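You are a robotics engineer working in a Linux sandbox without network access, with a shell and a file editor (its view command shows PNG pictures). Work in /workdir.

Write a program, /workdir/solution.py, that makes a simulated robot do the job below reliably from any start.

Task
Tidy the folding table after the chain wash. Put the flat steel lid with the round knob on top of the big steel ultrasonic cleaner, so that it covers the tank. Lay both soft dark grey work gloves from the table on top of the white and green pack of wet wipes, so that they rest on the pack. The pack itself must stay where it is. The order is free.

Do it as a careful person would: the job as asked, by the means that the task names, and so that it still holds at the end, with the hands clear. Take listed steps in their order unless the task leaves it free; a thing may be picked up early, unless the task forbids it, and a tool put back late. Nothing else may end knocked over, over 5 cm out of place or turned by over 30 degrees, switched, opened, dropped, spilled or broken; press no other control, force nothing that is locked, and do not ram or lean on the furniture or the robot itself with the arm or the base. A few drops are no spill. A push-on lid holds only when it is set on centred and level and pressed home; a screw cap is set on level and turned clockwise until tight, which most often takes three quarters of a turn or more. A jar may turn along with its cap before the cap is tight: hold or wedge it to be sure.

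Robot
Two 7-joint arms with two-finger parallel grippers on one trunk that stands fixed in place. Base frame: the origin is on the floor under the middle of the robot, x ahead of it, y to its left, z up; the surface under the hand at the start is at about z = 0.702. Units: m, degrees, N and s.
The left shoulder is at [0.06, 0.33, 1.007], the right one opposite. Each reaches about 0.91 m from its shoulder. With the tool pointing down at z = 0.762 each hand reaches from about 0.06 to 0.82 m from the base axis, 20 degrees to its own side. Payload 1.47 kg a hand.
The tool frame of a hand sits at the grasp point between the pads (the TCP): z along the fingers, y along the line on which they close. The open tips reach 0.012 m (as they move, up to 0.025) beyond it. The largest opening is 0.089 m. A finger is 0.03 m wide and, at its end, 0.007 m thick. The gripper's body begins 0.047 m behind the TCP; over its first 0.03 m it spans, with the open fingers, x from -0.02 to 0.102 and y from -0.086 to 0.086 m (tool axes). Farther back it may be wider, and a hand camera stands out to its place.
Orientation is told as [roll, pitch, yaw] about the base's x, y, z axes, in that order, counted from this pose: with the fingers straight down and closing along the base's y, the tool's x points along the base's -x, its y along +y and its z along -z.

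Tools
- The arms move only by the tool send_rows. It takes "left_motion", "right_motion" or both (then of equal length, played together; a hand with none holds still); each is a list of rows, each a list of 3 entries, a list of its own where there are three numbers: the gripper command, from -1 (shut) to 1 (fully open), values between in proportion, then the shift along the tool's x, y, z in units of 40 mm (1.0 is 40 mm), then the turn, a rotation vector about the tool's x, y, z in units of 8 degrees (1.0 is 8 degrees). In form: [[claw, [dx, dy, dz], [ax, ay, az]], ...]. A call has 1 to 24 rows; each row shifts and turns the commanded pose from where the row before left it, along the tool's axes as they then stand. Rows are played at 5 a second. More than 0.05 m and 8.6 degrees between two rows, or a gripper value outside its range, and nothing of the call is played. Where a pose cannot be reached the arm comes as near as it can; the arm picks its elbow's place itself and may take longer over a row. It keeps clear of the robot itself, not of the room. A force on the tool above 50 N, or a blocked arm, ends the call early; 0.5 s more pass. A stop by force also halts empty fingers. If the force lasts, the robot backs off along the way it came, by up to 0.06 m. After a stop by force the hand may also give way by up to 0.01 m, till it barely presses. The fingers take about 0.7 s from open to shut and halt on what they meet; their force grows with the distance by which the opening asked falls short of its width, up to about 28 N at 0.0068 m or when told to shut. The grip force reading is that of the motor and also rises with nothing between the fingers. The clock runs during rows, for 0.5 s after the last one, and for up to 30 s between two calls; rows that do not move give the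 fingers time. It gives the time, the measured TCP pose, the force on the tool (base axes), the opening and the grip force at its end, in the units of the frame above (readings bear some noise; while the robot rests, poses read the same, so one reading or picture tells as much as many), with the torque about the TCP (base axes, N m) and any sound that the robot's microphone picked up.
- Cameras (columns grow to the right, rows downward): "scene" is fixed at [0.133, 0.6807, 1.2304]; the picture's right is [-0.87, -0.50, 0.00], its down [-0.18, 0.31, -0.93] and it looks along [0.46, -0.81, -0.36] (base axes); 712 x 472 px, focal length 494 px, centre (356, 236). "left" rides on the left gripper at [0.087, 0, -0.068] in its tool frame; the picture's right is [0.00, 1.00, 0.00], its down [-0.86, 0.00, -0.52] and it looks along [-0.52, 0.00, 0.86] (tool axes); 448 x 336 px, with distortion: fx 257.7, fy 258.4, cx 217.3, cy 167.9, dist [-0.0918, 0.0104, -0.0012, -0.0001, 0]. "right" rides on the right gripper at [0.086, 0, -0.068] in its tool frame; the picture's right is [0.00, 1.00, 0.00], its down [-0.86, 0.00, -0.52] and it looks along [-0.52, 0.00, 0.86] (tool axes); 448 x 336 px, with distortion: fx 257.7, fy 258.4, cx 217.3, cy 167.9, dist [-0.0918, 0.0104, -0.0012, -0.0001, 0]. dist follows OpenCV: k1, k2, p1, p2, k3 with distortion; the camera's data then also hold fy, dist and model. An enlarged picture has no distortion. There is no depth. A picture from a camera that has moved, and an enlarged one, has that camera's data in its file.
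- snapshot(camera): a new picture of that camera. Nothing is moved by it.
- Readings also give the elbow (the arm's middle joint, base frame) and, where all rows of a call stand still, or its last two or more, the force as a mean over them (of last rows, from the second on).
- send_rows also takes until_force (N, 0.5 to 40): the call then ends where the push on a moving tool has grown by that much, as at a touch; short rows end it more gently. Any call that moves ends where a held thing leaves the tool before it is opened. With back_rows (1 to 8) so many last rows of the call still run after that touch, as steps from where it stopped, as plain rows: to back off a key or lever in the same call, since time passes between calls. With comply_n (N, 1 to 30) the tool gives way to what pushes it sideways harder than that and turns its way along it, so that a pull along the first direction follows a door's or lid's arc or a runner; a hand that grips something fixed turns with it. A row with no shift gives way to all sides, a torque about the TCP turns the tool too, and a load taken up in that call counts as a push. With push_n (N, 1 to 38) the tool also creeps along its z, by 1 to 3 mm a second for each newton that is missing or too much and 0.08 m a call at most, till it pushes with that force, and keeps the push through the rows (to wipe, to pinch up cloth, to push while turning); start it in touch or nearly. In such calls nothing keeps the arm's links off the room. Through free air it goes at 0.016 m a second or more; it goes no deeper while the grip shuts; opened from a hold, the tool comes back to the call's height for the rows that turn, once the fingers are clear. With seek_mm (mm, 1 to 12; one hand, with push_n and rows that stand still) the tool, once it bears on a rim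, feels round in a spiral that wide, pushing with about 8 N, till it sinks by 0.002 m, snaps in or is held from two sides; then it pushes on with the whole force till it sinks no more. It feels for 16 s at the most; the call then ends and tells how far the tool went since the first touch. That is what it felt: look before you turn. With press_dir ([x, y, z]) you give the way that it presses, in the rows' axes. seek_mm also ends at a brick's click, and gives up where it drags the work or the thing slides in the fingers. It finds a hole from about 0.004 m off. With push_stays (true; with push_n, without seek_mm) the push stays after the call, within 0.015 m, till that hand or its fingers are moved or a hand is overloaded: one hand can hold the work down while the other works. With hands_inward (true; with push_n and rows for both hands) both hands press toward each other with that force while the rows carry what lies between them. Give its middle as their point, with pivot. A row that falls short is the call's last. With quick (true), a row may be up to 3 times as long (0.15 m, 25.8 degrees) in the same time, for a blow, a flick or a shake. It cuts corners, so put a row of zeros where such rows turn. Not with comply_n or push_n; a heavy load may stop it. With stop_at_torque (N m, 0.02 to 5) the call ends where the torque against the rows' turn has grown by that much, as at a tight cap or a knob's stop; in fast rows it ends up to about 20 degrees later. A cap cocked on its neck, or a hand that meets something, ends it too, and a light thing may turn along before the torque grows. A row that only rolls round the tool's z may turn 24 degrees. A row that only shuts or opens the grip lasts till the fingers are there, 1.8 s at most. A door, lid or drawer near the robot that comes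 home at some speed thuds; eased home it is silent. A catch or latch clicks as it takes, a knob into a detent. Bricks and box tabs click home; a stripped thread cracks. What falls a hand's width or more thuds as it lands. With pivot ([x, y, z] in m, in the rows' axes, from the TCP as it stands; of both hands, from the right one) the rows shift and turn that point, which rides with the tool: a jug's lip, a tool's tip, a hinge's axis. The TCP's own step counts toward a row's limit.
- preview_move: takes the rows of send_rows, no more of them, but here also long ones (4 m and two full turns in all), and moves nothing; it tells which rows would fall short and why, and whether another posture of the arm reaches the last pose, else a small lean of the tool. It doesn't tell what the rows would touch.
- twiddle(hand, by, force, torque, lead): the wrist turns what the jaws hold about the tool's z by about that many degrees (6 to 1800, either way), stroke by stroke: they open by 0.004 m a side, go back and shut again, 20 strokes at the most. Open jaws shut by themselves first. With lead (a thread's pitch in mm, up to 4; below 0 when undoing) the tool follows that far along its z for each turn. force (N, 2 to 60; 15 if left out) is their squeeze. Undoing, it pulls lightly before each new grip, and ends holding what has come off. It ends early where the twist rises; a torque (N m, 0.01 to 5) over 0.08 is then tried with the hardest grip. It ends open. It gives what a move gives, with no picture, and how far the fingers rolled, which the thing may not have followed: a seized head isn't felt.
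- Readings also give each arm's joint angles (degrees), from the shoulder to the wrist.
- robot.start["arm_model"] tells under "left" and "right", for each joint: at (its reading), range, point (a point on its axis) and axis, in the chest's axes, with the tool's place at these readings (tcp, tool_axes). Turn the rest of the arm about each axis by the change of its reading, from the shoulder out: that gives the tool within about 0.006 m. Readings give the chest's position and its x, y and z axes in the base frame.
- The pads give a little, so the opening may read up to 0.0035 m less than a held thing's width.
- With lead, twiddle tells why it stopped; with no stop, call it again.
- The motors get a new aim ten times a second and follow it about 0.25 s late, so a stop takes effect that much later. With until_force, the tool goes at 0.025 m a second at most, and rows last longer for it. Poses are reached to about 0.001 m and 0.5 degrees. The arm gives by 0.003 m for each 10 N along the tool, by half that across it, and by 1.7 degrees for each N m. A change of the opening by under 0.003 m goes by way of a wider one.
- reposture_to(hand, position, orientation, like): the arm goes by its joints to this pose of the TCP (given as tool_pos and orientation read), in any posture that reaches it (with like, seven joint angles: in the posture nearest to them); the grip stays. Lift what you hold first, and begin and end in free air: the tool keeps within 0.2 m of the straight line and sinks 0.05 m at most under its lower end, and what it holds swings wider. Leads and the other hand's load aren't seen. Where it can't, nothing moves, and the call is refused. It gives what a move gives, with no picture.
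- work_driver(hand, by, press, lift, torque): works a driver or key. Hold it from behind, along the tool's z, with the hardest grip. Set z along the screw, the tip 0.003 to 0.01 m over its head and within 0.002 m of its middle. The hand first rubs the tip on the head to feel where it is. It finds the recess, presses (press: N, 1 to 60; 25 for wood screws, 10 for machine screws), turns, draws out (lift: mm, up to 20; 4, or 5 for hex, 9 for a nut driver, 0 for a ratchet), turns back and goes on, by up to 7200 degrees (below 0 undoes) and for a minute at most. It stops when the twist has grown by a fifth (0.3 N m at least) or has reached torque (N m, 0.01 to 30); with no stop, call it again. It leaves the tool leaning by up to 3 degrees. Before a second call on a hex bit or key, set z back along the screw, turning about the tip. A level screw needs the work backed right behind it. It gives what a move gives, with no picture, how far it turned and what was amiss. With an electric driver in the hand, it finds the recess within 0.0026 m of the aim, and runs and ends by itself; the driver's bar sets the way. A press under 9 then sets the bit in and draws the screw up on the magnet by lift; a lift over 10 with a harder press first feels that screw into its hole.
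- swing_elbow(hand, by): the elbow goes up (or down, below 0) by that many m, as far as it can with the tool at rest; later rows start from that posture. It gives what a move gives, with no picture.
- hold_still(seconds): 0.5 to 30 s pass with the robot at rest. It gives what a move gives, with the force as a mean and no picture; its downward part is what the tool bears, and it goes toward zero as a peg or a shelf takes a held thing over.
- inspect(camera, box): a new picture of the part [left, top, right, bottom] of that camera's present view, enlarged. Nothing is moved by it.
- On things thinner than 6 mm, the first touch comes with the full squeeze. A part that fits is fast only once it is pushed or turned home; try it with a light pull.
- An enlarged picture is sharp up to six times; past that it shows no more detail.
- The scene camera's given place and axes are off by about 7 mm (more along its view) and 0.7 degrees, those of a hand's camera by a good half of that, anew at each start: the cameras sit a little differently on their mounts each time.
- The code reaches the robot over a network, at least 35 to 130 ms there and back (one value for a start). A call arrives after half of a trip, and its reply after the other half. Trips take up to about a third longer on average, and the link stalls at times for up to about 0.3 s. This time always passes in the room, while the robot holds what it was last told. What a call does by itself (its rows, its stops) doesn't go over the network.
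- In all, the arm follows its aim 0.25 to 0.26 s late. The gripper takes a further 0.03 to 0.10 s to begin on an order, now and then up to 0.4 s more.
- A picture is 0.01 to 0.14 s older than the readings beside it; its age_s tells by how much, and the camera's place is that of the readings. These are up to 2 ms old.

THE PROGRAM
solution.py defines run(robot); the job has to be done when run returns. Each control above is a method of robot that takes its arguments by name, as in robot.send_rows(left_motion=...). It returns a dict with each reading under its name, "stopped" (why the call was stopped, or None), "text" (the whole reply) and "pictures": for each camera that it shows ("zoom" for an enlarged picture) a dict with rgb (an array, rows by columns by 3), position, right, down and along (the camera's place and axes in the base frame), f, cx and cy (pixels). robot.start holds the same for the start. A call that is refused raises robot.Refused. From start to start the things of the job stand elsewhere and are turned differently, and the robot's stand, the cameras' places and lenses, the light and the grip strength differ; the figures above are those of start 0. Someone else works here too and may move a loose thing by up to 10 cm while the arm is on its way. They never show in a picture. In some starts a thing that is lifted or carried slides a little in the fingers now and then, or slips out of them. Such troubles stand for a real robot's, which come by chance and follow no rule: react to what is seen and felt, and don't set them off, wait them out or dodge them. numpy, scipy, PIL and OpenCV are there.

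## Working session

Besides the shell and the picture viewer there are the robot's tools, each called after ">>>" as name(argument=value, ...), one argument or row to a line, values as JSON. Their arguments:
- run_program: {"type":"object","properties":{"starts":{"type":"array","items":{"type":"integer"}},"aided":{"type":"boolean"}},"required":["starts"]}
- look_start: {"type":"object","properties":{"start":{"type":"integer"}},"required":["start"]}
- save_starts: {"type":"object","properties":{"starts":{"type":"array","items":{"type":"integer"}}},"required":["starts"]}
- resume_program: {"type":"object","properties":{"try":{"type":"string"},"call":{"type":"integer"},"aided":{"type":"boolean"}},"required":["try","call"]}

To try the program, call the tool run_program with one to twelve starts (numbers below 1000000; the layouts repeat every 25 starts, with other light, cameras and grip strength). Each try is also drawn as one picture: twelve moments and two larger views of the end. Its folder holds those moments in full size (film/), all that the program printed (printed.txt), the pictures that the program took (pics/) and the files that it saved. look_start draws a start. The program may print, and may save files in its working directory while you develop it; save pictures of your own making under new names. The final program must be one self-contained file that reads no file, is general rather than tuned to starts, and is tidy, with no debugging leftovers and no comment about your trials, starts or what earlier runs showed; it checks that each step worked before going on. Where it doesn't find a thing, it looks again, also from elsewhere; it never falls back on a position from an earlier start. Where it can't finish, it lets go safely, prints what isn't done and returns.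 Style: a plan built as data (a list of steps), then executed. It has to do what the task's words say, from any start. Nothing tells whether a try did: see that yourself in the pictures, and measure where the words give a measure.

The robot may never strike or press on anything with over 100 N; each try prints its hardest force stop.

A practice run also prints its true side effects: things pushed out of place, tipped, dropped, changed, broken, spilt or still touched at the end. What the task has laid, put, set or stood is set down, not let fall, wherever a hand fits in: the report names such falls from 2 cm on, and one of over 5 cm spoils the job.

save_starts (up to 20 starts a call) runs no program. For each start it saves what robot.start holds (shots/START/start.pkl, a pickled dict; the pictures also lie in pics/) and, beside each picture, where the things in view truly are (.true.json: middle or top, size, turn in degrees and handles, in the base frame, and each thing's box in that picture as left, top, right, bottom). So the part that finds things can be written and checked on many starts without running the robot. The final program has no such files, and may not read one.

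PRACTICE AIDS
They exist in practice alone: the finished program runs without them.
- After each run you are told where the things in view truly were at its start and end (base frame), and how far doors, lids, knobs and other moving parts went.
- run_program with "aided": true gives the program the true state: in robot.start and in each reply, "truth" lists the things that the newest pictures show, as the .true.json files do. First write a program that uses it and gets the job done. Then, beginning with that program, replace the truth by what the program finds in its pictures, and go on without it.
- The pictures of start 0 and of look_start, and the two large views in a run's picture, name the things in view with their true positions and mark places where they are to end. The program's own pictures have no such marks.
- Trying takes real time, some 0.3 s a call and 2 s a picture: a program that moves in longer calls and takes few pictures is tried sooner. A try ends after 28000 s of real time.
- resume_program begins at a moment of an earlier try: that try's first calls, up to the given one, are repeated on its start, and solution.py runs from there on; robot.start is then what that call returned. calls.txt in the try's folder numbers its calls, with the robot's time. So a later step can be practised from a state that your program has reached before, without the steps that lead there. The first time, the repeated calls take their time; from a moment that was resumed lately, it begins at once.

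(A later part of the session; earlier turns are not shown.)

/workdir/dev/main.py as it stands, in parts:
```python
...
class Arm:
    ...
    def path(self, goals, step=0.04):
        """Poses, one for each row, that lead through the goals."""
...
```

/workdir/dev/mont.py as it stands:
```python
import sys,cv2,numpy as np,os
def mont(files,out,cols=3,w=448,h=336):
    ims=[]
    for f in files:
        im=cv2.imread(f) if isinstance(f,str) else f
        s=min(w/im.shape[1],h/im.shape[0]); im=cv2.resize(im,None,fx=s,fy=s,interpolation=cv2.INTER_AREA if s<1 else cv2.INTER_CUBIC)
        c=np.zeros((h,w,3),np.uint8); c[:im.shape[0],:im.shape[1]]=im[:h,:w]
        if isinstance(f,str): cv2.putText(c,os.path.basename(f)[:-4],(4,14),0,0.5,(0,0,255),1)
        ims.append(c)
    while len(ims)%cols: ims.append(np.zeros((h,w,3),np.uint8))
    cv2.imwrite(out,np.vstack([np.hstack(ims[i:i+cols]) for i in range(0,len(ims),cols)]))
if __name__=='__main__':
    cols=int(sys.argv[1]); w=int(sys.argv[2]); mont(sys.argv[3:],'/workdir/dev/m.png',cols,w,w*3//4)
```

View /workdir/dev/m.png

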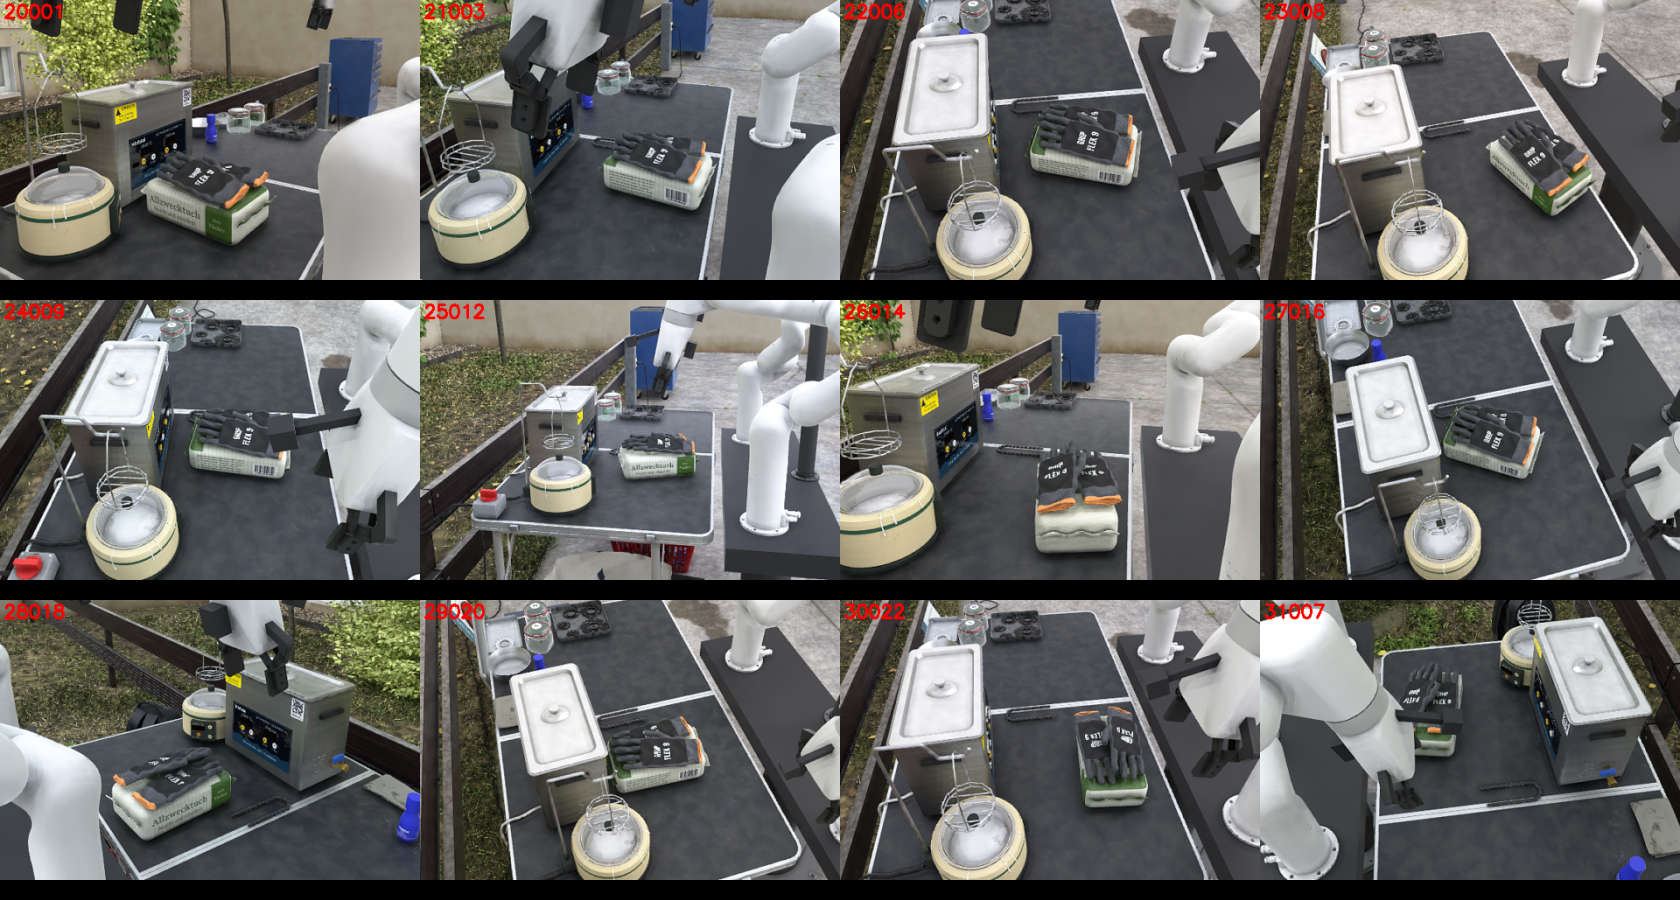

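>>> run_program(
  starts=[32000,33002,34004,35005,36010,37011,38013,39015,40017,41019,42021,43023],
)

```text
start 32000: the program ran to its end; ended at 239 s after 132 calls; force stops 0; side effects: none; picture: runs/046_start32000/film.png
truly, at the start (base frame, m): steel lid middle [0.658, -0.3, 0.716], turned -90.0 degrees; cleaner rim top [0.768, -0.011, 0.964], turned -88.0 degrees; work glove middle [0.556, 0.254, 0.726]; wet wipes pack middle [0.558, 0.006, 0.744], turned 100.0 degrees; work glove middle [0.551, 0.262, 0.71]; wipes flap middle [0.546, 0.012, 0.791], turned to -0.0 degrees (shut 0.0, open 150.0); length of bicycle chain middle [0.506, -0.15, 0.705], turned 0.0 degrees; wire dipping basket middle [0.705, 0.259, 0.97], turned -90.0 degrees; time button middle [0.685, -0.075, 0.802], slid to -0.0 (shut 0.0, open 0.002); three chain link middle [0.532, -0.15, 0.705], turned to -0.0 degrees (shut 0.0, open 80.0); run button middle [0.684, -0.038, 0.802], slid to -0.0 (shut 0.0, open 0.002); twenty-four chain link middle [0.519, -0.198, 0.705], turned to -0.0 degrees (shut 0.0, open 80.0); twenty-three chain link middle [0.532, -0.198, 0.705], turned to 0.0 degrees (shut 0.0, open 80.0); five chain link middle [0.557, -0.15, 0.705], turned to -0.0 degrees (shut 0.0, open 80.0); temperature button middle [0.682, 0.019, 0.802], slid to -0.0 (shut 0.0, open 0.002)
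truly, at the end (base frame, m): steel lid middle [0.768, -0.011, 0.969], turned 2.0 degrees; cleaner rim top [0.768, -0.011, 0.964], turned -88.0 degrees; work glove middle [0.595, 0.016, 0.799]; wet wipes pack middle [0.558, 0.006, 0.744], turned 100.0 degrees; work glove middle [0.519, 0.006, 0.805]
truly, parts that move: wipes flap turns from 0 (shut) to 150 (open) degrees: -0 at the start, -0 to -0 on the way, -0 at the end; time button slides from 0 (shut) to 2 (open) mm: -0 at the start, -0 to -0 on the way, -0 at the end; three chain link turns from 0 (shut) to 80 (open) degrees: -0 at the start, -0 to -0 on the way, -0 at the end; run button slides from 0 (shut) to 2 (open) mm: -0 at the start, -0 to -0 on the way, -0 at the end; twenty-four chain link turns from 0 (shut) to 80 (open) degrees: -0 at the start, -0 to -0 on the way, -0 at the end; twenty-three chain link turns from 0 (shut) to 80 (open) degrees: 0 at the start, 0 to 0 on the way, 0 at the end; five chain link turns from 0 (shut) to 80 (open) degrees: -0 at the start, -0 to -0 on the way, -0 at the end; temperature button slides from 0 (shut) to 2 (open) mm: -0 at the start, -0 to -0 on the way, -0 at the end
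put the lid on the cleaner: the lid is not where it was
lay both gloves on the pack: the cuff has not arched up between the fingers
The lid covers the tank and both gloves lie on the pack.

start 33002: the program ran to its end; ended at 219 s after 131 calls; force stops 0; side effects: none; picture: runs/046_start33002/film.png
truly, at the start (base frame, m): steel lid middle [0.449, -0.467, 0.716], turned 79.0 degrees; cleaner rim top [0.718, -0.061, 0.964], turned -88.0 degrees; work glove middle [0.506, 0.204, 0.726]; wet wipes pack middle [0.521, -0.047, 0.744], turned -88.0 degrees; work glove middle [0.501, 0.212, 0.71]; wire dipping basket middle [0.655, 0.209, 0.97], turned -90.0 degrees; wipes flap middle [0.532, -0.055, 0.791], turned to -0.0 degrees (shut 0.0, open 150.0)
truly, at the end (base frame, m): steel lid middle [0.717, -0.06, 0.969], turned -178.0 degrees; cleaner rim top [0.718, -0.061, 0.964], turned -88.0 degrees; work glove middle [0.561, -0.054, 0.8]; wet wipes pack middle [0.521, -0.047, 0.744], turned -88.0 degrees; work glove middle [0.494, -0.058, 0.808]; wire dipping basket middle [0.655, 0.209, 0.97], turned -90.0 degrees
truly, parts that move: wipes flap turns from 0 (shut) to 150 (open) degrees: -0 at the start, -0 to -0 on the way, -0 at the end; twenty-four chain link turns from 0 (shut) to 80 (open) degrees: -0 at the start, -0 to -0 on the way, -0 at the end; twenty-three chain link turns from 0 (shut) to 80 (open) degrees: 0 at the start, 0 to 0 on the way, 0 at the end; twenty-one chain link turns from 0 (shut) to 80 (open) degrees: 0 at the start, 0 to 0 on the way, 0 at the end; nineteen chain link turns from 0 (shut) to 80 (open) degrees: -0 at the start, -0 to -0 on the way, -0 at the end; seventeen chain link turns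 from 0 (shut) to 80 (open) degrees: -0 at the start, -0 to -0 on the way, -0 at the end; three chain link turns from 0 (shut) to 80 (open) degrees: -0 at the start, -0 to -0 on the way, -0 at the end; fifteen chain link turns from 0 (shut) to 80 (open) degrees: -0 at the start, -0 to -0 on the way, -0 at the end
put the lid on the cleaner: stopped in row 6 (right hand): the held thing left the tool; the commanded pose is now the measured one
put the lid on the cleaner: stopped in row 2 (right hand): the held thing left the tool; the commanded pose is now the measured one
The lid covers the tank and both gloves lie on the pack.

start 34004: the program ran to its end; ended at 211 s after 128 calls; force stops 0; side effects: none; picture: runs/046_start34004/film.png
truly, at the start (base frame, m): steel lid middle [0.494, -0.254, 0.716], turned -91.0 degrees; cleaner rim top [0.768, 0.089, 0.964], turned -88.0 degrees; work glove middle [0.556, 0.354, 0.726]; wet wipes pack middle [0.351, 0.1, 0.744], turned 8.0 degrees; work glove middle [0.551, 0.362, 0.71]; wipes flap middle [0.357, 0.112, 0.791], turned to -0.0 degrees (shut 0.0, open 150.0); wire dipping basket middle [0.705, 0.359, 0.97], turned -90.0 degrees
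truly, at the end (base frame, m): steel lid middle [0.769, 0.087, 0.969], turned 2.0 degrees; cleaner rim top [0.768, 0.089, 0.964], turned -88.0 degrees; work glove middle [0.351, 0.069, 0.799]; wet wipes pack middle [0.351, 0.1, 0.744], turned 8.0 degrees; work glove middle [0.342, 0.132, 0.81]; wire dipping basket middle [0.705, 0.359, 0.97], turned -90.0 degrees; wipes flap middle [0.357, 0.112, 0.791], turned to -0.0 degrees (shut 0.0, open 150.0)
truly, parts that move: wipes flap turns from 0 (shut) to 150 (open) degrees: -0 at the start, -0 to -0 on the way, -0 at the end; twenty-four chain link turns from 0 (shut) to 80 (open) degrees: -0 at the start, -0 to -0 on the way, -0 at the end; twenty-three chain link turns from 0 (shut) to 80 (open) degrees: 0 at the start, 0 to 0 on the way, 0 at the end; twenty-one chain link turns from 0 (shut) to 80 (open) degrees: 0 at the start, 0 to 0 on the way, 0 at the end; nineteen chain link turns from 0 (shut) to 80 (open) degrees: -0 at the start, -0 to -0 on the way, -0 at the end; three chain link turns from 0 (shut) to 80 (open) degrees: -0 at the start, -0 to -0 on the way, -0 at the end; seventeen chain link turns from 0 (shut) to 80 (open) degrees: -0 at the start, -0 to -0 on the way, -0 at the end; five chain link turns from 0 (shut) to 80 (open) degrees: -0 at the start, -0 to -0 on the way, -0 at the end
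put the lid on the cleaner: stopped in row 2 (right hand): the held thing left the tool; the commanded pose is now the measured one
The lid covers the tank and both gloves lie on the pack.

start 35005: the program ran to its end; ended at 168 s after 93 calls; force stops 0; side effects: none; picture: runs/046_start35005/film.png
truly, at the start (base frame, m): steel lid middle [0.483, -0.377, 0.716], turned -91.0 degrees; cleaner rim top [0.718, -0.011, 0.964], turned -88.0 degrees; work glove middle [0.506, 0.254, 0.726]; wet wipes pack middle [0.461, 0.01, 0.744], turned 92.0 degrees; work glove middle [0.501, 0.262, 0.71]; wipes flap middle [0.45, 0.017, 0.791], turned to -0.0 degrees (shut 0.0, open 150.0); wire dipping basket middle [0.655, 0.259, 0.97], turned -90.0 degrees; heat button middle [0.631, 0.057, 0.802], slid to -0.0 (shut 0.0, open 0.002); time button middle [0.635, -0.075, 0.802], slid to -0.0 (shut 0.0, open 0.002); length of bicycle chain middle [0.456, -0.15, 0.705], turned 0.0 degrees; dome lid middle [0.655, 0.259, 0.833], turned -90.0 degrees; run button middle [0.634, -0.038, 0.802], slid to -0.0 (shut 0.0, open 0.002); temperature button middle [0.632, 0.019, 0.802], slid to -0.0 (shut 0.0, open 0.002); three chain link middle [0.482, -0.15, 0.705], turned to -0.0 degrees (shut 0.0, open 80.0); twenty-four chain link middle [0.469, -0.197, 0.705], turned to -0.0 degrees (shut 0.0, open 80.0); twenty-three chain link middle [0.482, -0.197, 0.705], turned to 0.0 degrees (shut 0.0, open 80.0)
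truly, at the end (base frame, m): steel lid middle [0.718, -0.011, 0.969], turned 2.0 degrees; cleaner rim top [0.718, -0.011, 0.964], turned -88.0 degrees; work glove middle [0.495, 0.018, 0.8]; wet wipes pack middle [0.461, 0.01, 0.744], turned 92.0 degrees; work glove middle [0.433, 0.002, 0.81]; wire dipping basket middle [0.655, 0.259, 0.97], turned -90.0 degrees
truly, parts that move: wipes flap turns from 0 (shut) to 150 (open) degrees: -0 at the start, -0 to -0 on the way, -0 at the end; heat button slides from 0 (shut) to 2 (open) mm: -0 at the start, -0 to -0 on the way, -0 at the end; time button slides from 0 (shut) to 2 (open) mm: -0 at the start, -0 to -0 on the way, -0 at the end; run button slides from 0 (shut) to 2 (open) mm: -0 at the start, -0 to -0 on the way, -0 at the end; temperature button slides from 0 (shut) to 2 (open) mm: -0 at the start, -0 to -0 on the way, -0 at the end; three chain link turns from 0 (shut) to 80 (open) degrees: -0 at the start, -0 to -0 on the way, -0 at the end; twenty-four chain link turns from 0 (shut) to 80 (open) degrees: -0 at the start, -0 to -0 on the way, -0 at the end; twenty-three chain link turns from 0 (shut) to 80 (open) degrees: 0 at the start, 0 to 0 on the way, 0 at the end
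The lid covers the tank and both gloves lie on the pack.

start 36010: the program ran to its end; ended at 159 s after 94 calls; force stops 0; side effects: none; picture: runs/046_start36010/film.png
truly, at the start (base frame, m): steel lid middle [0.467, -0.472, 0.716], turned -96.0 degrees; cleaner rim top [0.718, -0.061, 0.964], turned -88.0 degrees; work glove middle [0.506, 0.204, 0.726]; wet wipes pack middle [0.337, -0.047, 0.744], turned -138.0 degrees; work glove middle [0.501, 0.212, 0.71]; wire dipping basket middle [0.655, 0.209, 0.97], turned -90.0 degrees; wipes flap middle [0.338, -0.06, 0.791], turned to -0.0 degrees (shut 0.0, open 150.0); heat button middle [0.631, 0.007, 0.802], slid to -0.0 (shut 0.0, open 0.002); dome lid middle [0.655, 0.209, 0.833], turned -90.0 degrees; temperature button middle [0.632, -0.031, 0.802], slid to -0.0 (shut 0.0, open 0.002)
truly, at the end (base frame, m): steel lid middle [0.719, -0.061, 0.969], turned 2.0 degrees; cleaner rim top [0.718, -0.061, 0.964], turned -88.0 degrees; work glove middle [0.362, -0.078, 0.8]; wet wipes pack middle [0.337, -0.047, 0.744], turned -138.0 degrees; work glove middle [0.314, -0.032, 0.809]; wire dipping basket middle [0.655, 0.209, 0.97], turned -90.0 degrees
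truly, parts that move: wipes flap turns from 0 (shut) to 150 (open) degrees: -0 at the start, -0 to -0 on the way, -0 at the end; heat button slides from 0 (shut) to 2 (open) mm: -0 at the start, -0 to -0 on the way, -0 at the end; temperature button slides from 0 (shut) to 2 (open) mm: -0 at the start, -0 to -0 on the way, -0 at the end; twenty-four chain link turns from 0 (shut) to 80 (open) degrees: -0 at the start, -0 to -0 on the way, -0 at the end; twenty-three chain link turns from 0 (shut) to 80 (open) degrees: 0 at the start, 0 to 0 on the way, 0 at the end; twenty-one chain link turns from 0 (shut) to 80 (open) degrees: 0 at the start, 0 to 0 on the way, 0 at the end; nineteen chain link turns from 0 (shut) to 80 (open) degrees: -0 at the start, -0 to -0 on the way, -0 at the end; seventeen chain link turns from 0 (shut) to 80 (open) degrees: -0 at the start, -0 to -0 on the way, -0 at the end
The lid covers the tank and both gloves lie on the pack.

start 37011: the program ran to its end; ended at 184 s after 99 calls; force stops 0; side effects: none; picture: runs/046_start37011/film.png
truly, at the start (base frame, m): steel lid middle [0.608, -0.3, 0.716], turned -90.0 degrees; cleaner rim top [0.718, -0.011, 0.964], turned -88.0 degrees; work glove middle [0.506, 0.254, 0.726]; wet wipes pack middle [0.31, -0.069, 0.744], turned 90.0 degrees; work glove middle [0.501, 0.262, 0.71]; wipes flap middle [0.299, -0.061, 0.791], turned to -0.0 degrees (shut 0.0, open 150.0); wire dipping basket middle [0.655, 0.259, 0.97], turned -90.0 degrees; heat button middle [0.631, 0.057, 0.802], slid to -0.0 (shut 0.0, open 0.002); hotter button middle [0.597, 0.174, 0.765], slid to -0.0 (shut 0.0, open 0.002); dome lid middle [0.655, 0.259, 0.833], turned -90.0 degrees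; temperature button middle [0.632, 0.019, 0.802], slid to -0.0 (shut 0.0, open 0.002); length of bicycle chain middle [0.456, -0.15, 0.705], turned 0.0 degrees; twenty-four chain link middle [0.469, -0.197, 0.705], turned to -0.0 degrees (shut 0.0, open 80.0); time button middle [0.635, -0.075, 0.802], slid to -0.0 (shut 0.0, open 0.002); three chain link middle [0.482, -0.15, 0.705], turned to -0.0 degrees (shut 0.0, open 80.0); twenty-three chain link middle [0.482, -0.197, 0.705], turned to 0.0 degrees (shut 0.0, open 80.0)
truly, at the end (base frame, m): steel lid middle [0.718, -0.01, 0.969], turned 2.0 degrees; cleaner rim top [0.718, -0.011, 0.964], turned -88.0 degrees; work glove middle [0.341, -0.075, 0.8]; wet wipes pack middle [0.31, -0.069, 0.744], turned 90.0 degrees; work glove middle [0.27, -0.061, 0.806]; wire dipping basket middle [0.655, 0.259, 0.97], turned -90.0 degrees
truly, parts that move: wipes flap turns from 0 (shut) to 150 (open) degrees: -0 at the start, -0 to -0 on the way, -0 at the end; heat button slides from 0 (shut) to 2 (open) mm: -0 at the start, -0 to -0 on the way, -0 at the end; hotter button slides from 0 (shut) to 2 (open) mm: -0 at the start, -0 to -0 on the way, -0 at the end; temperature button slides from 0 (shut) to 2 (open) mm: -0 at the start, -0 to -0 on the way, -0 at the end; twenty-four chain link turns from 0 (shut) to 80 (open) degrees: -0 at the start, -0 to -0 on the way, -0 at the end; time button slides from 0 (shut) to 2 (open) mm: -0 at the start, -0 to -0 on the way, -0 at the end; three chain link turns from 0 (shut) to 80 (open) degrees: -0 at the start, -0 to -0 on the way, -0 at the end; twenty-three chain link turns from 0 (shut) to 80 (open) degrees: 0 at the start, 0 to 0 on the way, 0 at the end
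The lid covers the tank and both gloves lie on the pack.

start 38013: the program ran to its end; ended at 188 s after 110 calls; force stops 0; side effects: none; picture: runs/046_start38013/film.png
truly, at the start (base frame, m): steel lid middle [0.658, -0.3, 0.716], turned -90.0 degrees; cleaner rim top [0.768, -0.011, 0.964], turned -88.0 degrees; work glove middle [0.556, 0.254, 0.726]; wet wipes pack middle [0.343, -0.016, 0.744], turned 98.0 degrees; work glove middle [0.551, 0.262, 0.71]; wipes flap middle [0.331, -0.01, 0.791], turned to -0.0 degrees (shut 0.0, open 150.0); wire dipping basket middle [0.705, 0.259, 0.97], turned -90.0 degrees
truly, at the end (base frame, m): steel lid middle [0.768, -0.012, 0.969], turned 2.0 degrees; cleaner rim top [0.768, -0.011, 0.964], turned -88.0 degrees; work glove middle [0.376, -0.019, 0.799]; wet wipes pack middle [0.343, -0.016, 0.744], turned 98.0 degrees; work glove middle [0.304, -0.015, 0.806]
truly, parts that move: wipes flap turns from 0 (shut) to 150 (open) degrees: -0 at the start, -0 to -0 on the way, -0 at the end; drain valve turns from 0 (shut) to 90 (open) degrees: -0 at the start, -0 to -0 on the way, 0 at the end; run button slides from 0 (shut) to 2 (open) mm: -0 at the start, -0 to -0 on the way, -0 at the end; fifteen chain link turns from 0 (shut) to 80 (open) degrees: -0 at the start, -0 to -0 on the way, -0 at the end; seventeen chain link turns from 0 (shut) to 80 (open) degrees: -0 at the start, -0 to -0 on the way, -0 at the end; nineteen chain link turns from 0 (shut) to 80 (open) degrees: -0 at the start, -0 to -0 on the way, -0 at the end; thirteen chain link turns from 0 (shut) to 80 (open) degrees: -0 at the start, -0 to -0 on the way, -0 at the end; twenty-one chain link turns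 from 0 (shut) to 80 (open) degrees: 0 at the start, 0 to 0 on the way, 0 at the end
The lid covers the tank and both gloves lie on the pack.

start 39015: the program ran to its end; ended at 171 s after 95 calls; force stops 0; side effects: none; picture: runs/046_start39015/film.png
truly, at the start (base frame, m): steel lid middle [0.488, -0.417, 0.716], turned -179.0 degrees; cleaner rim top [0.718, -0.061, 0.964], turned -88.0 degrees; work glove middle [0.506, 0.204, 0.726]; wet wipes pack middle [0.521, -0.047, 0.744], turned -88.0 degrees; work glove middle [0.501, 0.212, 0.71]; wire dipping basket middle [0.655, 0.209, 0.97], turned -90.0 degrees
truly, at the end (base frame, m): steel lid middle [0.718, -0.062, 0.969], turned -178.0 degrees; cleaner rim top [0.718, -0.061, 0.964], turned -88.0 degrees; work glove middle [0.548, -0.041, 0.8]; wet wipes pack middle [0.521, -0.047, 0.744], turned -88.0 degrees; work glove middle [0.492, -0.057, 0.811]; wire dipping basket middle [0.655, 0.209, 0.97], turned -90.0 degrees
truly, parts that move: twenty-four chain link turns from 0 (shut) to 80 (open) degrees: -0 at the start, -0 to -0 on the way, -0 at the end; twenty-three chain link turns from 0 (shut) to 80 (open) degrees: 0 at the start, 0 to 0 on the way, 0 at the end; twenty-one chain link turns from 0 (shut) to 80 (open) degrees: 0 at the start, 0 to 0 on the way, 0 at the end; nineteen chain link turns from 0 (shut) to 80 (open) degrees: -0 at the start, -0 to -0 on the way, -0 at the end; seventeen chain link turns from 0 (shut) to 80 (open) degrees: -0 at the start, -0 to -0 on the way, -0 at the end; fifteen chain link turns from 0 (shut) to 80 (open) degrees: -0 at the start, -0 to -0 on the way, -0 at the end; time button slides from 0 (shut) to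 2 (open) mm: -0 at the start, -0 to -0 on the way, -0 at the end; drain valve turns from 0 (shut) to 90 (open) degrees: -0 at the start, -0 to -0 on the way, -0 at the end
The lid covers the tank and both gloves lie on the pack.

start 40017: the program ran to its end; ended at 161 s after 94 calls; force stops 0; side effects: none; picture: runs/046_start40017/film.png
truly, at the start (base frame, m): steel lid middle [0.494, -0.34, 0.716], turned 92.0 degrees; cleaner rim top [0.718, 0.039, 0.964], turned -88.0 degrees; work glove middle [0.506, 0.304, 0.726]; wet wipes pack middle [0.422, 0.049, 0.744], turned 176.0 degrees; work glove middle [0.501, 0.312, 0.71]; wipes flap middle [0.413, 0.039, 0.791], turned to -0.0 degrees (shut 0.0, open 150.0); wire dipping basket middle [0.655, 0.309, 0.97], turned -90.0 degrees
truly, at the end (base frame, m): steel lid middle [0.719, 0.04, 0.969], turned -178.0 degrees; cleaner rim top [0.718, 0.039, 0.964], turned -88.0 degrees; work glove middle [0.42, 0.013, 0.8]; wet wipes pack middle [0.422, 0.049, 0.744], turned 176.0 degrees; work glove middle [0.416, 0.077, 0.81]; wire dipping basket middle [0.655, 0.309, 0.97], turned -90.0 degrees
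truly, parts that move: wipes flap turns from 0 (shut) to 150 (open) degrees: -0 at the start, -0 to -0 on the way, -0 at the end; twenty-four chain link turns from 0 (shut) to 80 (open) degrees: -0 at the start, -0 to -0 on the way, -0 at the end; twenty-three chain link turns from 0 (shut) to 80 (open) degrees: 0 at the start, 0 to 0 on the way, 0 at the end; twenty-one chain link turns from 0 (shut) to 80 (open) degrees: 0 at the start, 0 to 0 on the way, 0 at the end; nineteen chain link turns from 0 (shut) to 80 (open) degrees: -0 at the start, -0 to -0 on the way, -0 at the end; seventeen chain link turns from 0 (shut) to 80 (open) degrees: -0 at the start, -0 to -0 on the way, -0 at the end; fifteen chain link turns from 0 (shut) to 80 (open) degrees: -0 at the start, -0 to -0 on the way, -0 at the end; three chain link turns from 0 (shut) to 80 (open) degrees: -0 at the start, -0 to -0 on the way, -0 at the end
The lid covers the tank and both gloves lie on the pack.

start 41019: the program ran to its end; ended at 195 s after 117 calls; force stops 0; side effects: none; picture: runs/046_start41019/film.png
truly, at the start (base frame, m): steel lid middle [0.45, -0.452, 0.716], turned 168.0 degrees; cleaner rim top [0.718, -0.061, 0.964], turned -88.0 degrees; work glove middle [0.506, 0.204, 0.726]; wet wipes pack middle [0.521, -0.047, 0.744], turned -88.0 degrees; work glove middle [0.501, 0.212, 0.71]; wire dipping basket middle [0.655, 0.209, 0.97], turned -90.0 degrees; wipes flap middle [0.532, -0.055, 0.791], turned to -0.0 degrees (shut 0.0, open 150.0)
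truly, at the end (base frame, m): steel lid middle [0.718, -0.063, 0.969], turned -178.0 degrees; cleaner rim top [0.718, -0.061, 0.964], turned -88.0 degrees; work glove middle [0.547, -0.047, 0.8]; wet wipes pack middle [0.521, -0.047, 0.744], turned -88.0 degrees; work glove middle [0.49, -0.057, 0.811]; wire dipping basket middle [0.655, 0.209, 0.97], turned -90.0 degrees
truly, parts that move: wipes flap turns from 0 (shut) to 150 (open) degrees: -0 at the start, -0 to -0 on the way, -0 at the end; twenty-four chain link turns from 0 (shut) to 80 (open) degrees: -0 at the start, -0 to -0 on the way, -0 at the end; twenty-three chain link turns from 0 (shut) to 80 (open) degrees: 0 at the start, 0 to 0 on the way, 0 at the end; twenty-one chain link turns from 0 (shut) to 80 (open) degrees: 0 at the start, 0 to 0 on the way, 0 at the end; nineteen chain link turns from 0 (shut) to 80 (open) degrees: -0 at the start, -0 to -0 on the way, -0 at the end; seventeen chain link turns from 0 (shut) to 80 (open) degrees: -0 at the start, -0 to -0 on the way, -0 at the end; fifteen chain link turns from 0 (shut) to 80 (open) degrees: -0 at the start, -0 to -0 on the way, -0 at the end; five chain link turns from 0 (shut) to 80 (open) degrees: -0 at the start, -0 to -0 on the way, -0 at the end
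The lid covers the tank and both gloves lie on the pack.

start 42021: the program ran to its end; ended at 166 s after 103 calls; force stops 0; side effects: none; picture: runs/046_start42021/film.png
truly, at the start (base frame, m): steel lid middle [0.608, -0.35, 0.716], turned -90.0 degrees; cleaner rim top [0.718, -0.061, 0.964], turned -88.0 degrees; work glove middle [0.506, 0.204, 0.726]; wet wipes pack middle [0.349, -0.052, 0.744], turned -162.0 degrees; work glove middle [0.501, 0.212, 0.71]; wire dipping basket middle [0.655, 0.209, 0.97], turned -90.0 degrees; wipes flap middle [0.345, -0.065, 0.791], turned to -0.0 degrees (shut 0.0, open 150.0); dome lid middle [0.655, 0.209, 0.833], turned -90.0 degrees
truly, at the end (base frame, m): steel lid middle [0.718, -0.062, 0.969], turned 2.0 degrees; cleaner rim top [0.718, -0.061, 0.964], turned -88.0 degrees; work glove middle [0.356, -0.089, 0.8]; wet wipes pack middle [0.349, -0.052, 0.744], turned -162.0 degrees; work glove middle [0.331, -0.028, 0.809]; wire dipping basket middle [0.655, 0.209, 0.97], turned -90.0 degrees
truly, parts that move: wipes flap turns from 0 (shut) to 150 (open) degrees: -0 at the start, -0 to -0 on the way, -0 at the end; drain valve turns from 0 (shut) to 90 (open) degrees: -0 at the start, -0 to -0 on the way, -0 at the end; time button slides from 0 (shut) to 2 (open) mm: -0 at the start, -0 to -0 on the way, -0 at the end; run button slides from 0 (shut) to 2 (open) mm: -0 at the start, -0 to -0 on the way, -0 at the end; fifteen chain link turns from 0 (shut) to 80 (open) degrees: -0 at the start, -0 to -0 on the way, -0 at the end; seventeen chain link turns from 0 (shut) to 80 (open) degrees: -0 at the start, -0 to -0 on the way, -0 at the end; nineteen chain link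 turns from 0 (shut) to 80 (open) degrees: -0 at the start, -0 to -0 on the way, -0 at the end; thirteen chain link turns from 0 (shut) to 80 (open) degrees: -0 at the start, -0 to -0 on the way, -0 at the end
put the lid on the cleaner: the lid is not where it was
The lid covers the tank and both gloves lie on the pack.

start 43023: the program ran to its end; ended at 204 s after 123 calls; force stops 0; side effects: none; picture: runs/046_start43023/film.png
truly, at the start (base frame, m): steel lid middle [0.608, -0.35, 0.716], turned -90.0 degrees; cleaner rim top [0.718, -0.061, 0.964], turned -88.0 degrees; work glove middle [0.506, 0.204, 0.726]; wet wipes pack middle [0.462, -0.047, 0.744], turned -146.0 degrees; work glove middle [0.501, 0.212, 0.71]; wire dipping basket middle [0.655, 0.209, 0.97], turned -90.0 degrees; wipes flap middle [0.461, -0.061, 0.791], turned to -0.0 degrees (shut 0.0, open 150.0); dome lid middle [0.655, 0.209, 0.833], turned -90.0 degrees; heat button middle [0.631, 0.007, 0.802], slid to -0.0 (shut 0.0, open 0.002); temperature button middle [0.632, -0.031, 0.802], slid to -0.0 (shut 0.0, open 0.002)
truly, at the end (base frame, m): steel lid middle [0.718, -0.062, 0.969], turned 2.0 degrees; cleaner rim top [0.718, -0.061, 0.964], turned -88.0 degrees; work glove middle [0.478, -0.081, 0.8]; wet wipes pack middle [0.462, -0.047, 0.744], turned -146.0 degrees; work glove middle [0.432, -0.022, 0.808]; wire dipping basket middle [0.655, 0.209, 0.97], turned -90.0 degrees
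truly, parts that move: wipes flap turns from 0 (shut) to 150 (open) degrees: -0 at the start, -0 to -0 on the way, -0 at the end; heat button slides from 0 (shut) to 2 (open) mm: -0 at the start, -0 to -0 on the way, -0 at the end; temperature button slides from 0 (shut) to 2 (open) mm: -0 at the start, -0 to -0 on the way, -0 at the end; drain valve turns from 0 (shut) to 90 (open) degrees: -0 at the start, -0 to -0 on the way, 0 at the end; time button slides from 0 (shut) to 2 (open) mm: -0 at the start, -0 to -0 on the way, -0 at the end; run button slides from 0 (shut) to 2 (open) mm: -0 at the start, -0 to -0 on the way, -0 at the end; fifteen chain link turns from 0 (shut) to 80 (open) degrees: -0 at the start, -0 to -0 on the way, -0 at the end; seventeen chain link turns from 0 (shut) to 80 (open) degrees: -0 at the start, -0 to -0 on the way, -0 at the end
The lid covers the tank and both gloves lie on the pack.
```

```bash
cd /workdir; python - <<'E'
import glob,cv2,sys
sys.path.insert(0,'dev')
from mont import mont
ims=[]
for f in sorted(glob.glob('runs/045_start30022/film/0[0-2]_*')):
    im=cv2.imread(f); h,w=im.shape[:2]; ims.append(im[int(.2*h):int(.6*h),int(.3*w):int(.7*w)].copy())
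mont(ims,'dev/m.png',3,512,320)
E
```

```text
(no output)
```

View /workdir/dev/m.png

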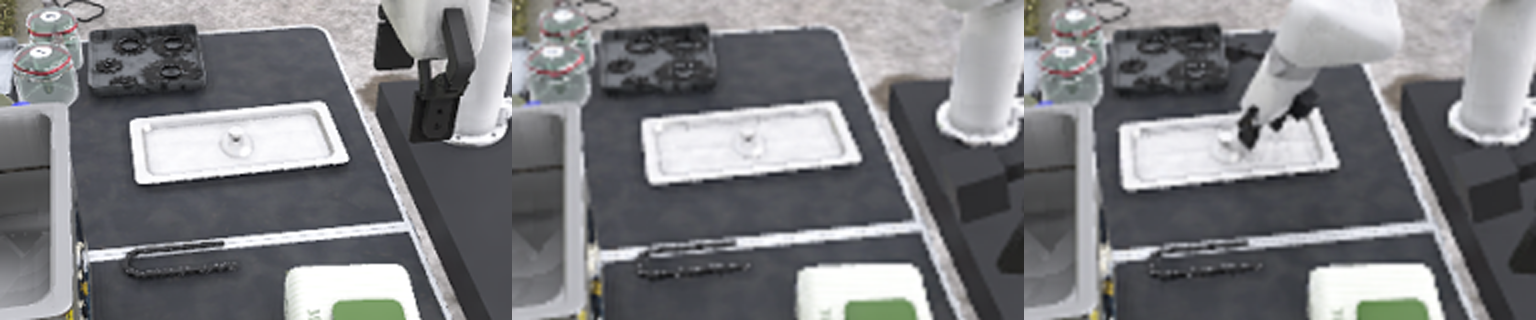

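```bash
cd /workdir; cmp solution.py dev/main.py && cmp solution.py runs/046_start43023/solution.py && echo same; python - <<'E'
import glob,cv2,sys
sys.path.insert(0,'dev')
from mont import mont
ims=[]
for d in sorted(glob.glob('runs/046_start*')):
    im=cv2.imread(glob.glob(d+'/film/11_*')[0]); 
    h,w=im.shape[:2]; im=im[int(.2*h):,int(.1*w):int(.85*w)].copy()
    cv2.putText(im,d[-5:],(4,20),0,0.7,(0,0,255),2); ims.append(im)
mont(ims,'dev/m.png',4,420,290)
E
for s in 33002 34004 41019 43023; do echo "== $s"; awk '{printf "%s:%s:%s ", $1,$2,substr($4,1,4)}' runs/046_start$s/calls.txt | cut -c250-1150; echo; done
```

```text
same
== 33002
2.2:send 22:32.3:snap 23:34.0:send 24:37.0:send 25:37.1:snap 26:39.0:send 27:40.1:send 28:40.2:snap 29:42.1:send 30:44.1:hold 31:46.1:send 32:49.7:send 33:49.8:snap 34:49.9:snap 35:55.1:send 36:55.2:snap 37:56.9:send 38:56.9:snap 39:59.6:send 40:59.6:snap 41:60.7:send 42:64.4:send 43:64.5:snap 44:66.3:send 45:67.5:send 46:67.6:snap 47:68.6:send 48:70.7:hold 49:72.6:send 50:75.6:send 51:75.7:snap 52:75.8:snap 53:81.0:send 54:81.0:snap 55:83.1:send 56:83.2:snap 57:85.7:send 58:85.7:snap 59:86.8:send 60:89.8:send 61:89.8:snap 62:91.7:send 63:92.8:send 64:92.9:snap 65:94.8:send 66:100.4:send 67:103.1:send 68:103.2:snap 69:104.8:send 70:104.9:snap 71:105.8:send 72:109.1:send 73:111.1:send 74:112.5:send 75:114.3:send 76:114.3:snap 77:117.0:send 78:120.1:send 79:120.2:snap 80:122.4:send 81:122.5:snap 82:123.4:snap 83:125.5:send 84:125.6:snap 85:126.8:send 86:127.0:snap 87:129.8:send 88:129.8:sna

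== 34004
0.4:send 22:30.4:snap 23:31.4:send 24:34.4:send 25:34.5:snap 26:36.3:send 27:37.5:send 28:37.6:snap 29:38.7:send 30:40.8:hold 31:42.5:send 32:46.1:send 33:46.2:snap 34:46.3:snap 35:50.5:send 36:50.6:snap 37:51.9:send 38:52.0:snap 39:54.4:send 40:54.5:snap 41:56.3:send 42:59.3:send 43:59.3:snap 44:61.2:send 45:62.4:send 46:62.4:snap 47:64.2:send 48:69.1:send 49:69.2:snap 50:70.6:send 51:70.7:snap 52:71.5:send 53:74.2:send 54:79.6:send 55:82.6:send 56:84.1:send 57:85.6:send 58:85.7:snap 59:89.2:send 60:92.1:send 61:92.2:snap 62:94.4:send 63:94.4:snap 64:95.4:snap 65:97.5:send 66:97.6:snap 67:98.8:send 68:98.8:snap 69:101.5:send 70:101.5:snap 71:102.5:snap 72:104.7:send 73:104.7:snap 74:108.5:send 75:108.6:snap 76:110.4:send 77:110.5:snap 78:113.3:send 79:116.3:send 80:116.4:snap 81:119.4:send 82:122.7:send 83:123.7:send 84:125.3:send 85:130.7:send 86:131.9:send 87:133.1:send 88:137.1:send 8

== 41019
2.0:send 22:32.1:snap 23:33.1:send 24:36.2:send 25:36.3:snap 26:38.2:send 27:39.4:send 28:39.5:snap 29:41.4:send 30:46.3:send 31:46.4:snap 32:48.0:send 33:48.2:snap 34:49.0:send 35:52.1:send 36:54.4:send 37:55.9:send 38:57.6:send 39:57.7:snap 40:57.9:snap 41:59.4:send 42:59.5:snap 43:61.1:send 44:61.2:snap 45:62.2:send 46:65.3:send 47:65.4:snap 48:67.3:send 49:68.5:send 50:68.6:snap 51:69.6:send 52:70.4:send 53:70.5:snap 54:72.2:send 55:72.3:snap 56:73.2:send 57:76.2:send 58:81.7:send 59:84.0:send 60:85.5:send 61:87.7:send 62:87.8:snap 63:91.5:send 64:94.7:send 65:94.8:snap 66:97.2:send 67:97.3:snap 68:98.2:snap 69:101.0:send 70:101.2:snap 71:103.2:send 72:103.3:snap 73:106.1:send 74:106.2:snap 75:107.3:snap 76:111.8:send 77:111.9:snap 78:113.9:send 79:114.0:snap 80:116.1:send 81:119.3:send 82:119.4:snap 83:121.5:send 84:124.9:send 85:126.0:send 86:128.2:send 87:132.3:send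 88:133.7:send 8

== 43023
9.5:send 22:29.6:snap 23:30.6:send 24:33.5:send 25:33.6:snap 26:35.4:send 27:36.5:send 28:36.6:snap 29:38.4:send 30:42.8:send 31:42.9:snap 32:44.3:send 33:44.3:snap 34:45.1:send 35:48.3:send 36:50.5:send 37:51.8:send 38:53.9:send 39:54.0:snap 40:57.5:send 41:61.2:send 42:61.3:snap 43:64.3:send 44:64.4:snap 45:65.3:snap 46:67.2:send 47:67.3:snap 48:69.2:send 49:69.3:snap 50:71.5:send 51:71.6:snap 52:72.5:snap 53:76.2:send 54:76.3:snap 55:78.2:send 56:78.2:snap 57:80.3:send 58:83.0:send 59:83.1:snap 60:85.5:send 61:88.8:send 62:89.8:send 63:91.1:send 64:96.2:send 65:97.5:send 66:101.6:send 67:105.0:send 68:106.7:send 69:108.6:send 70:108.7:snap 71:109.7:snap 72:113.4:send 73:113.4:snap 74:115.2:send 75:115.3:snap 76:117.2:send 77:120.0:send 78:120.0:snap 79:122.0:send 80:125.3:send 81:126.3:send 82:127.8:send 83:132.8:send 84:134.0:send 85:137.9:send 86:140.9:send 87:142.7:send 88:144.2:sen
```

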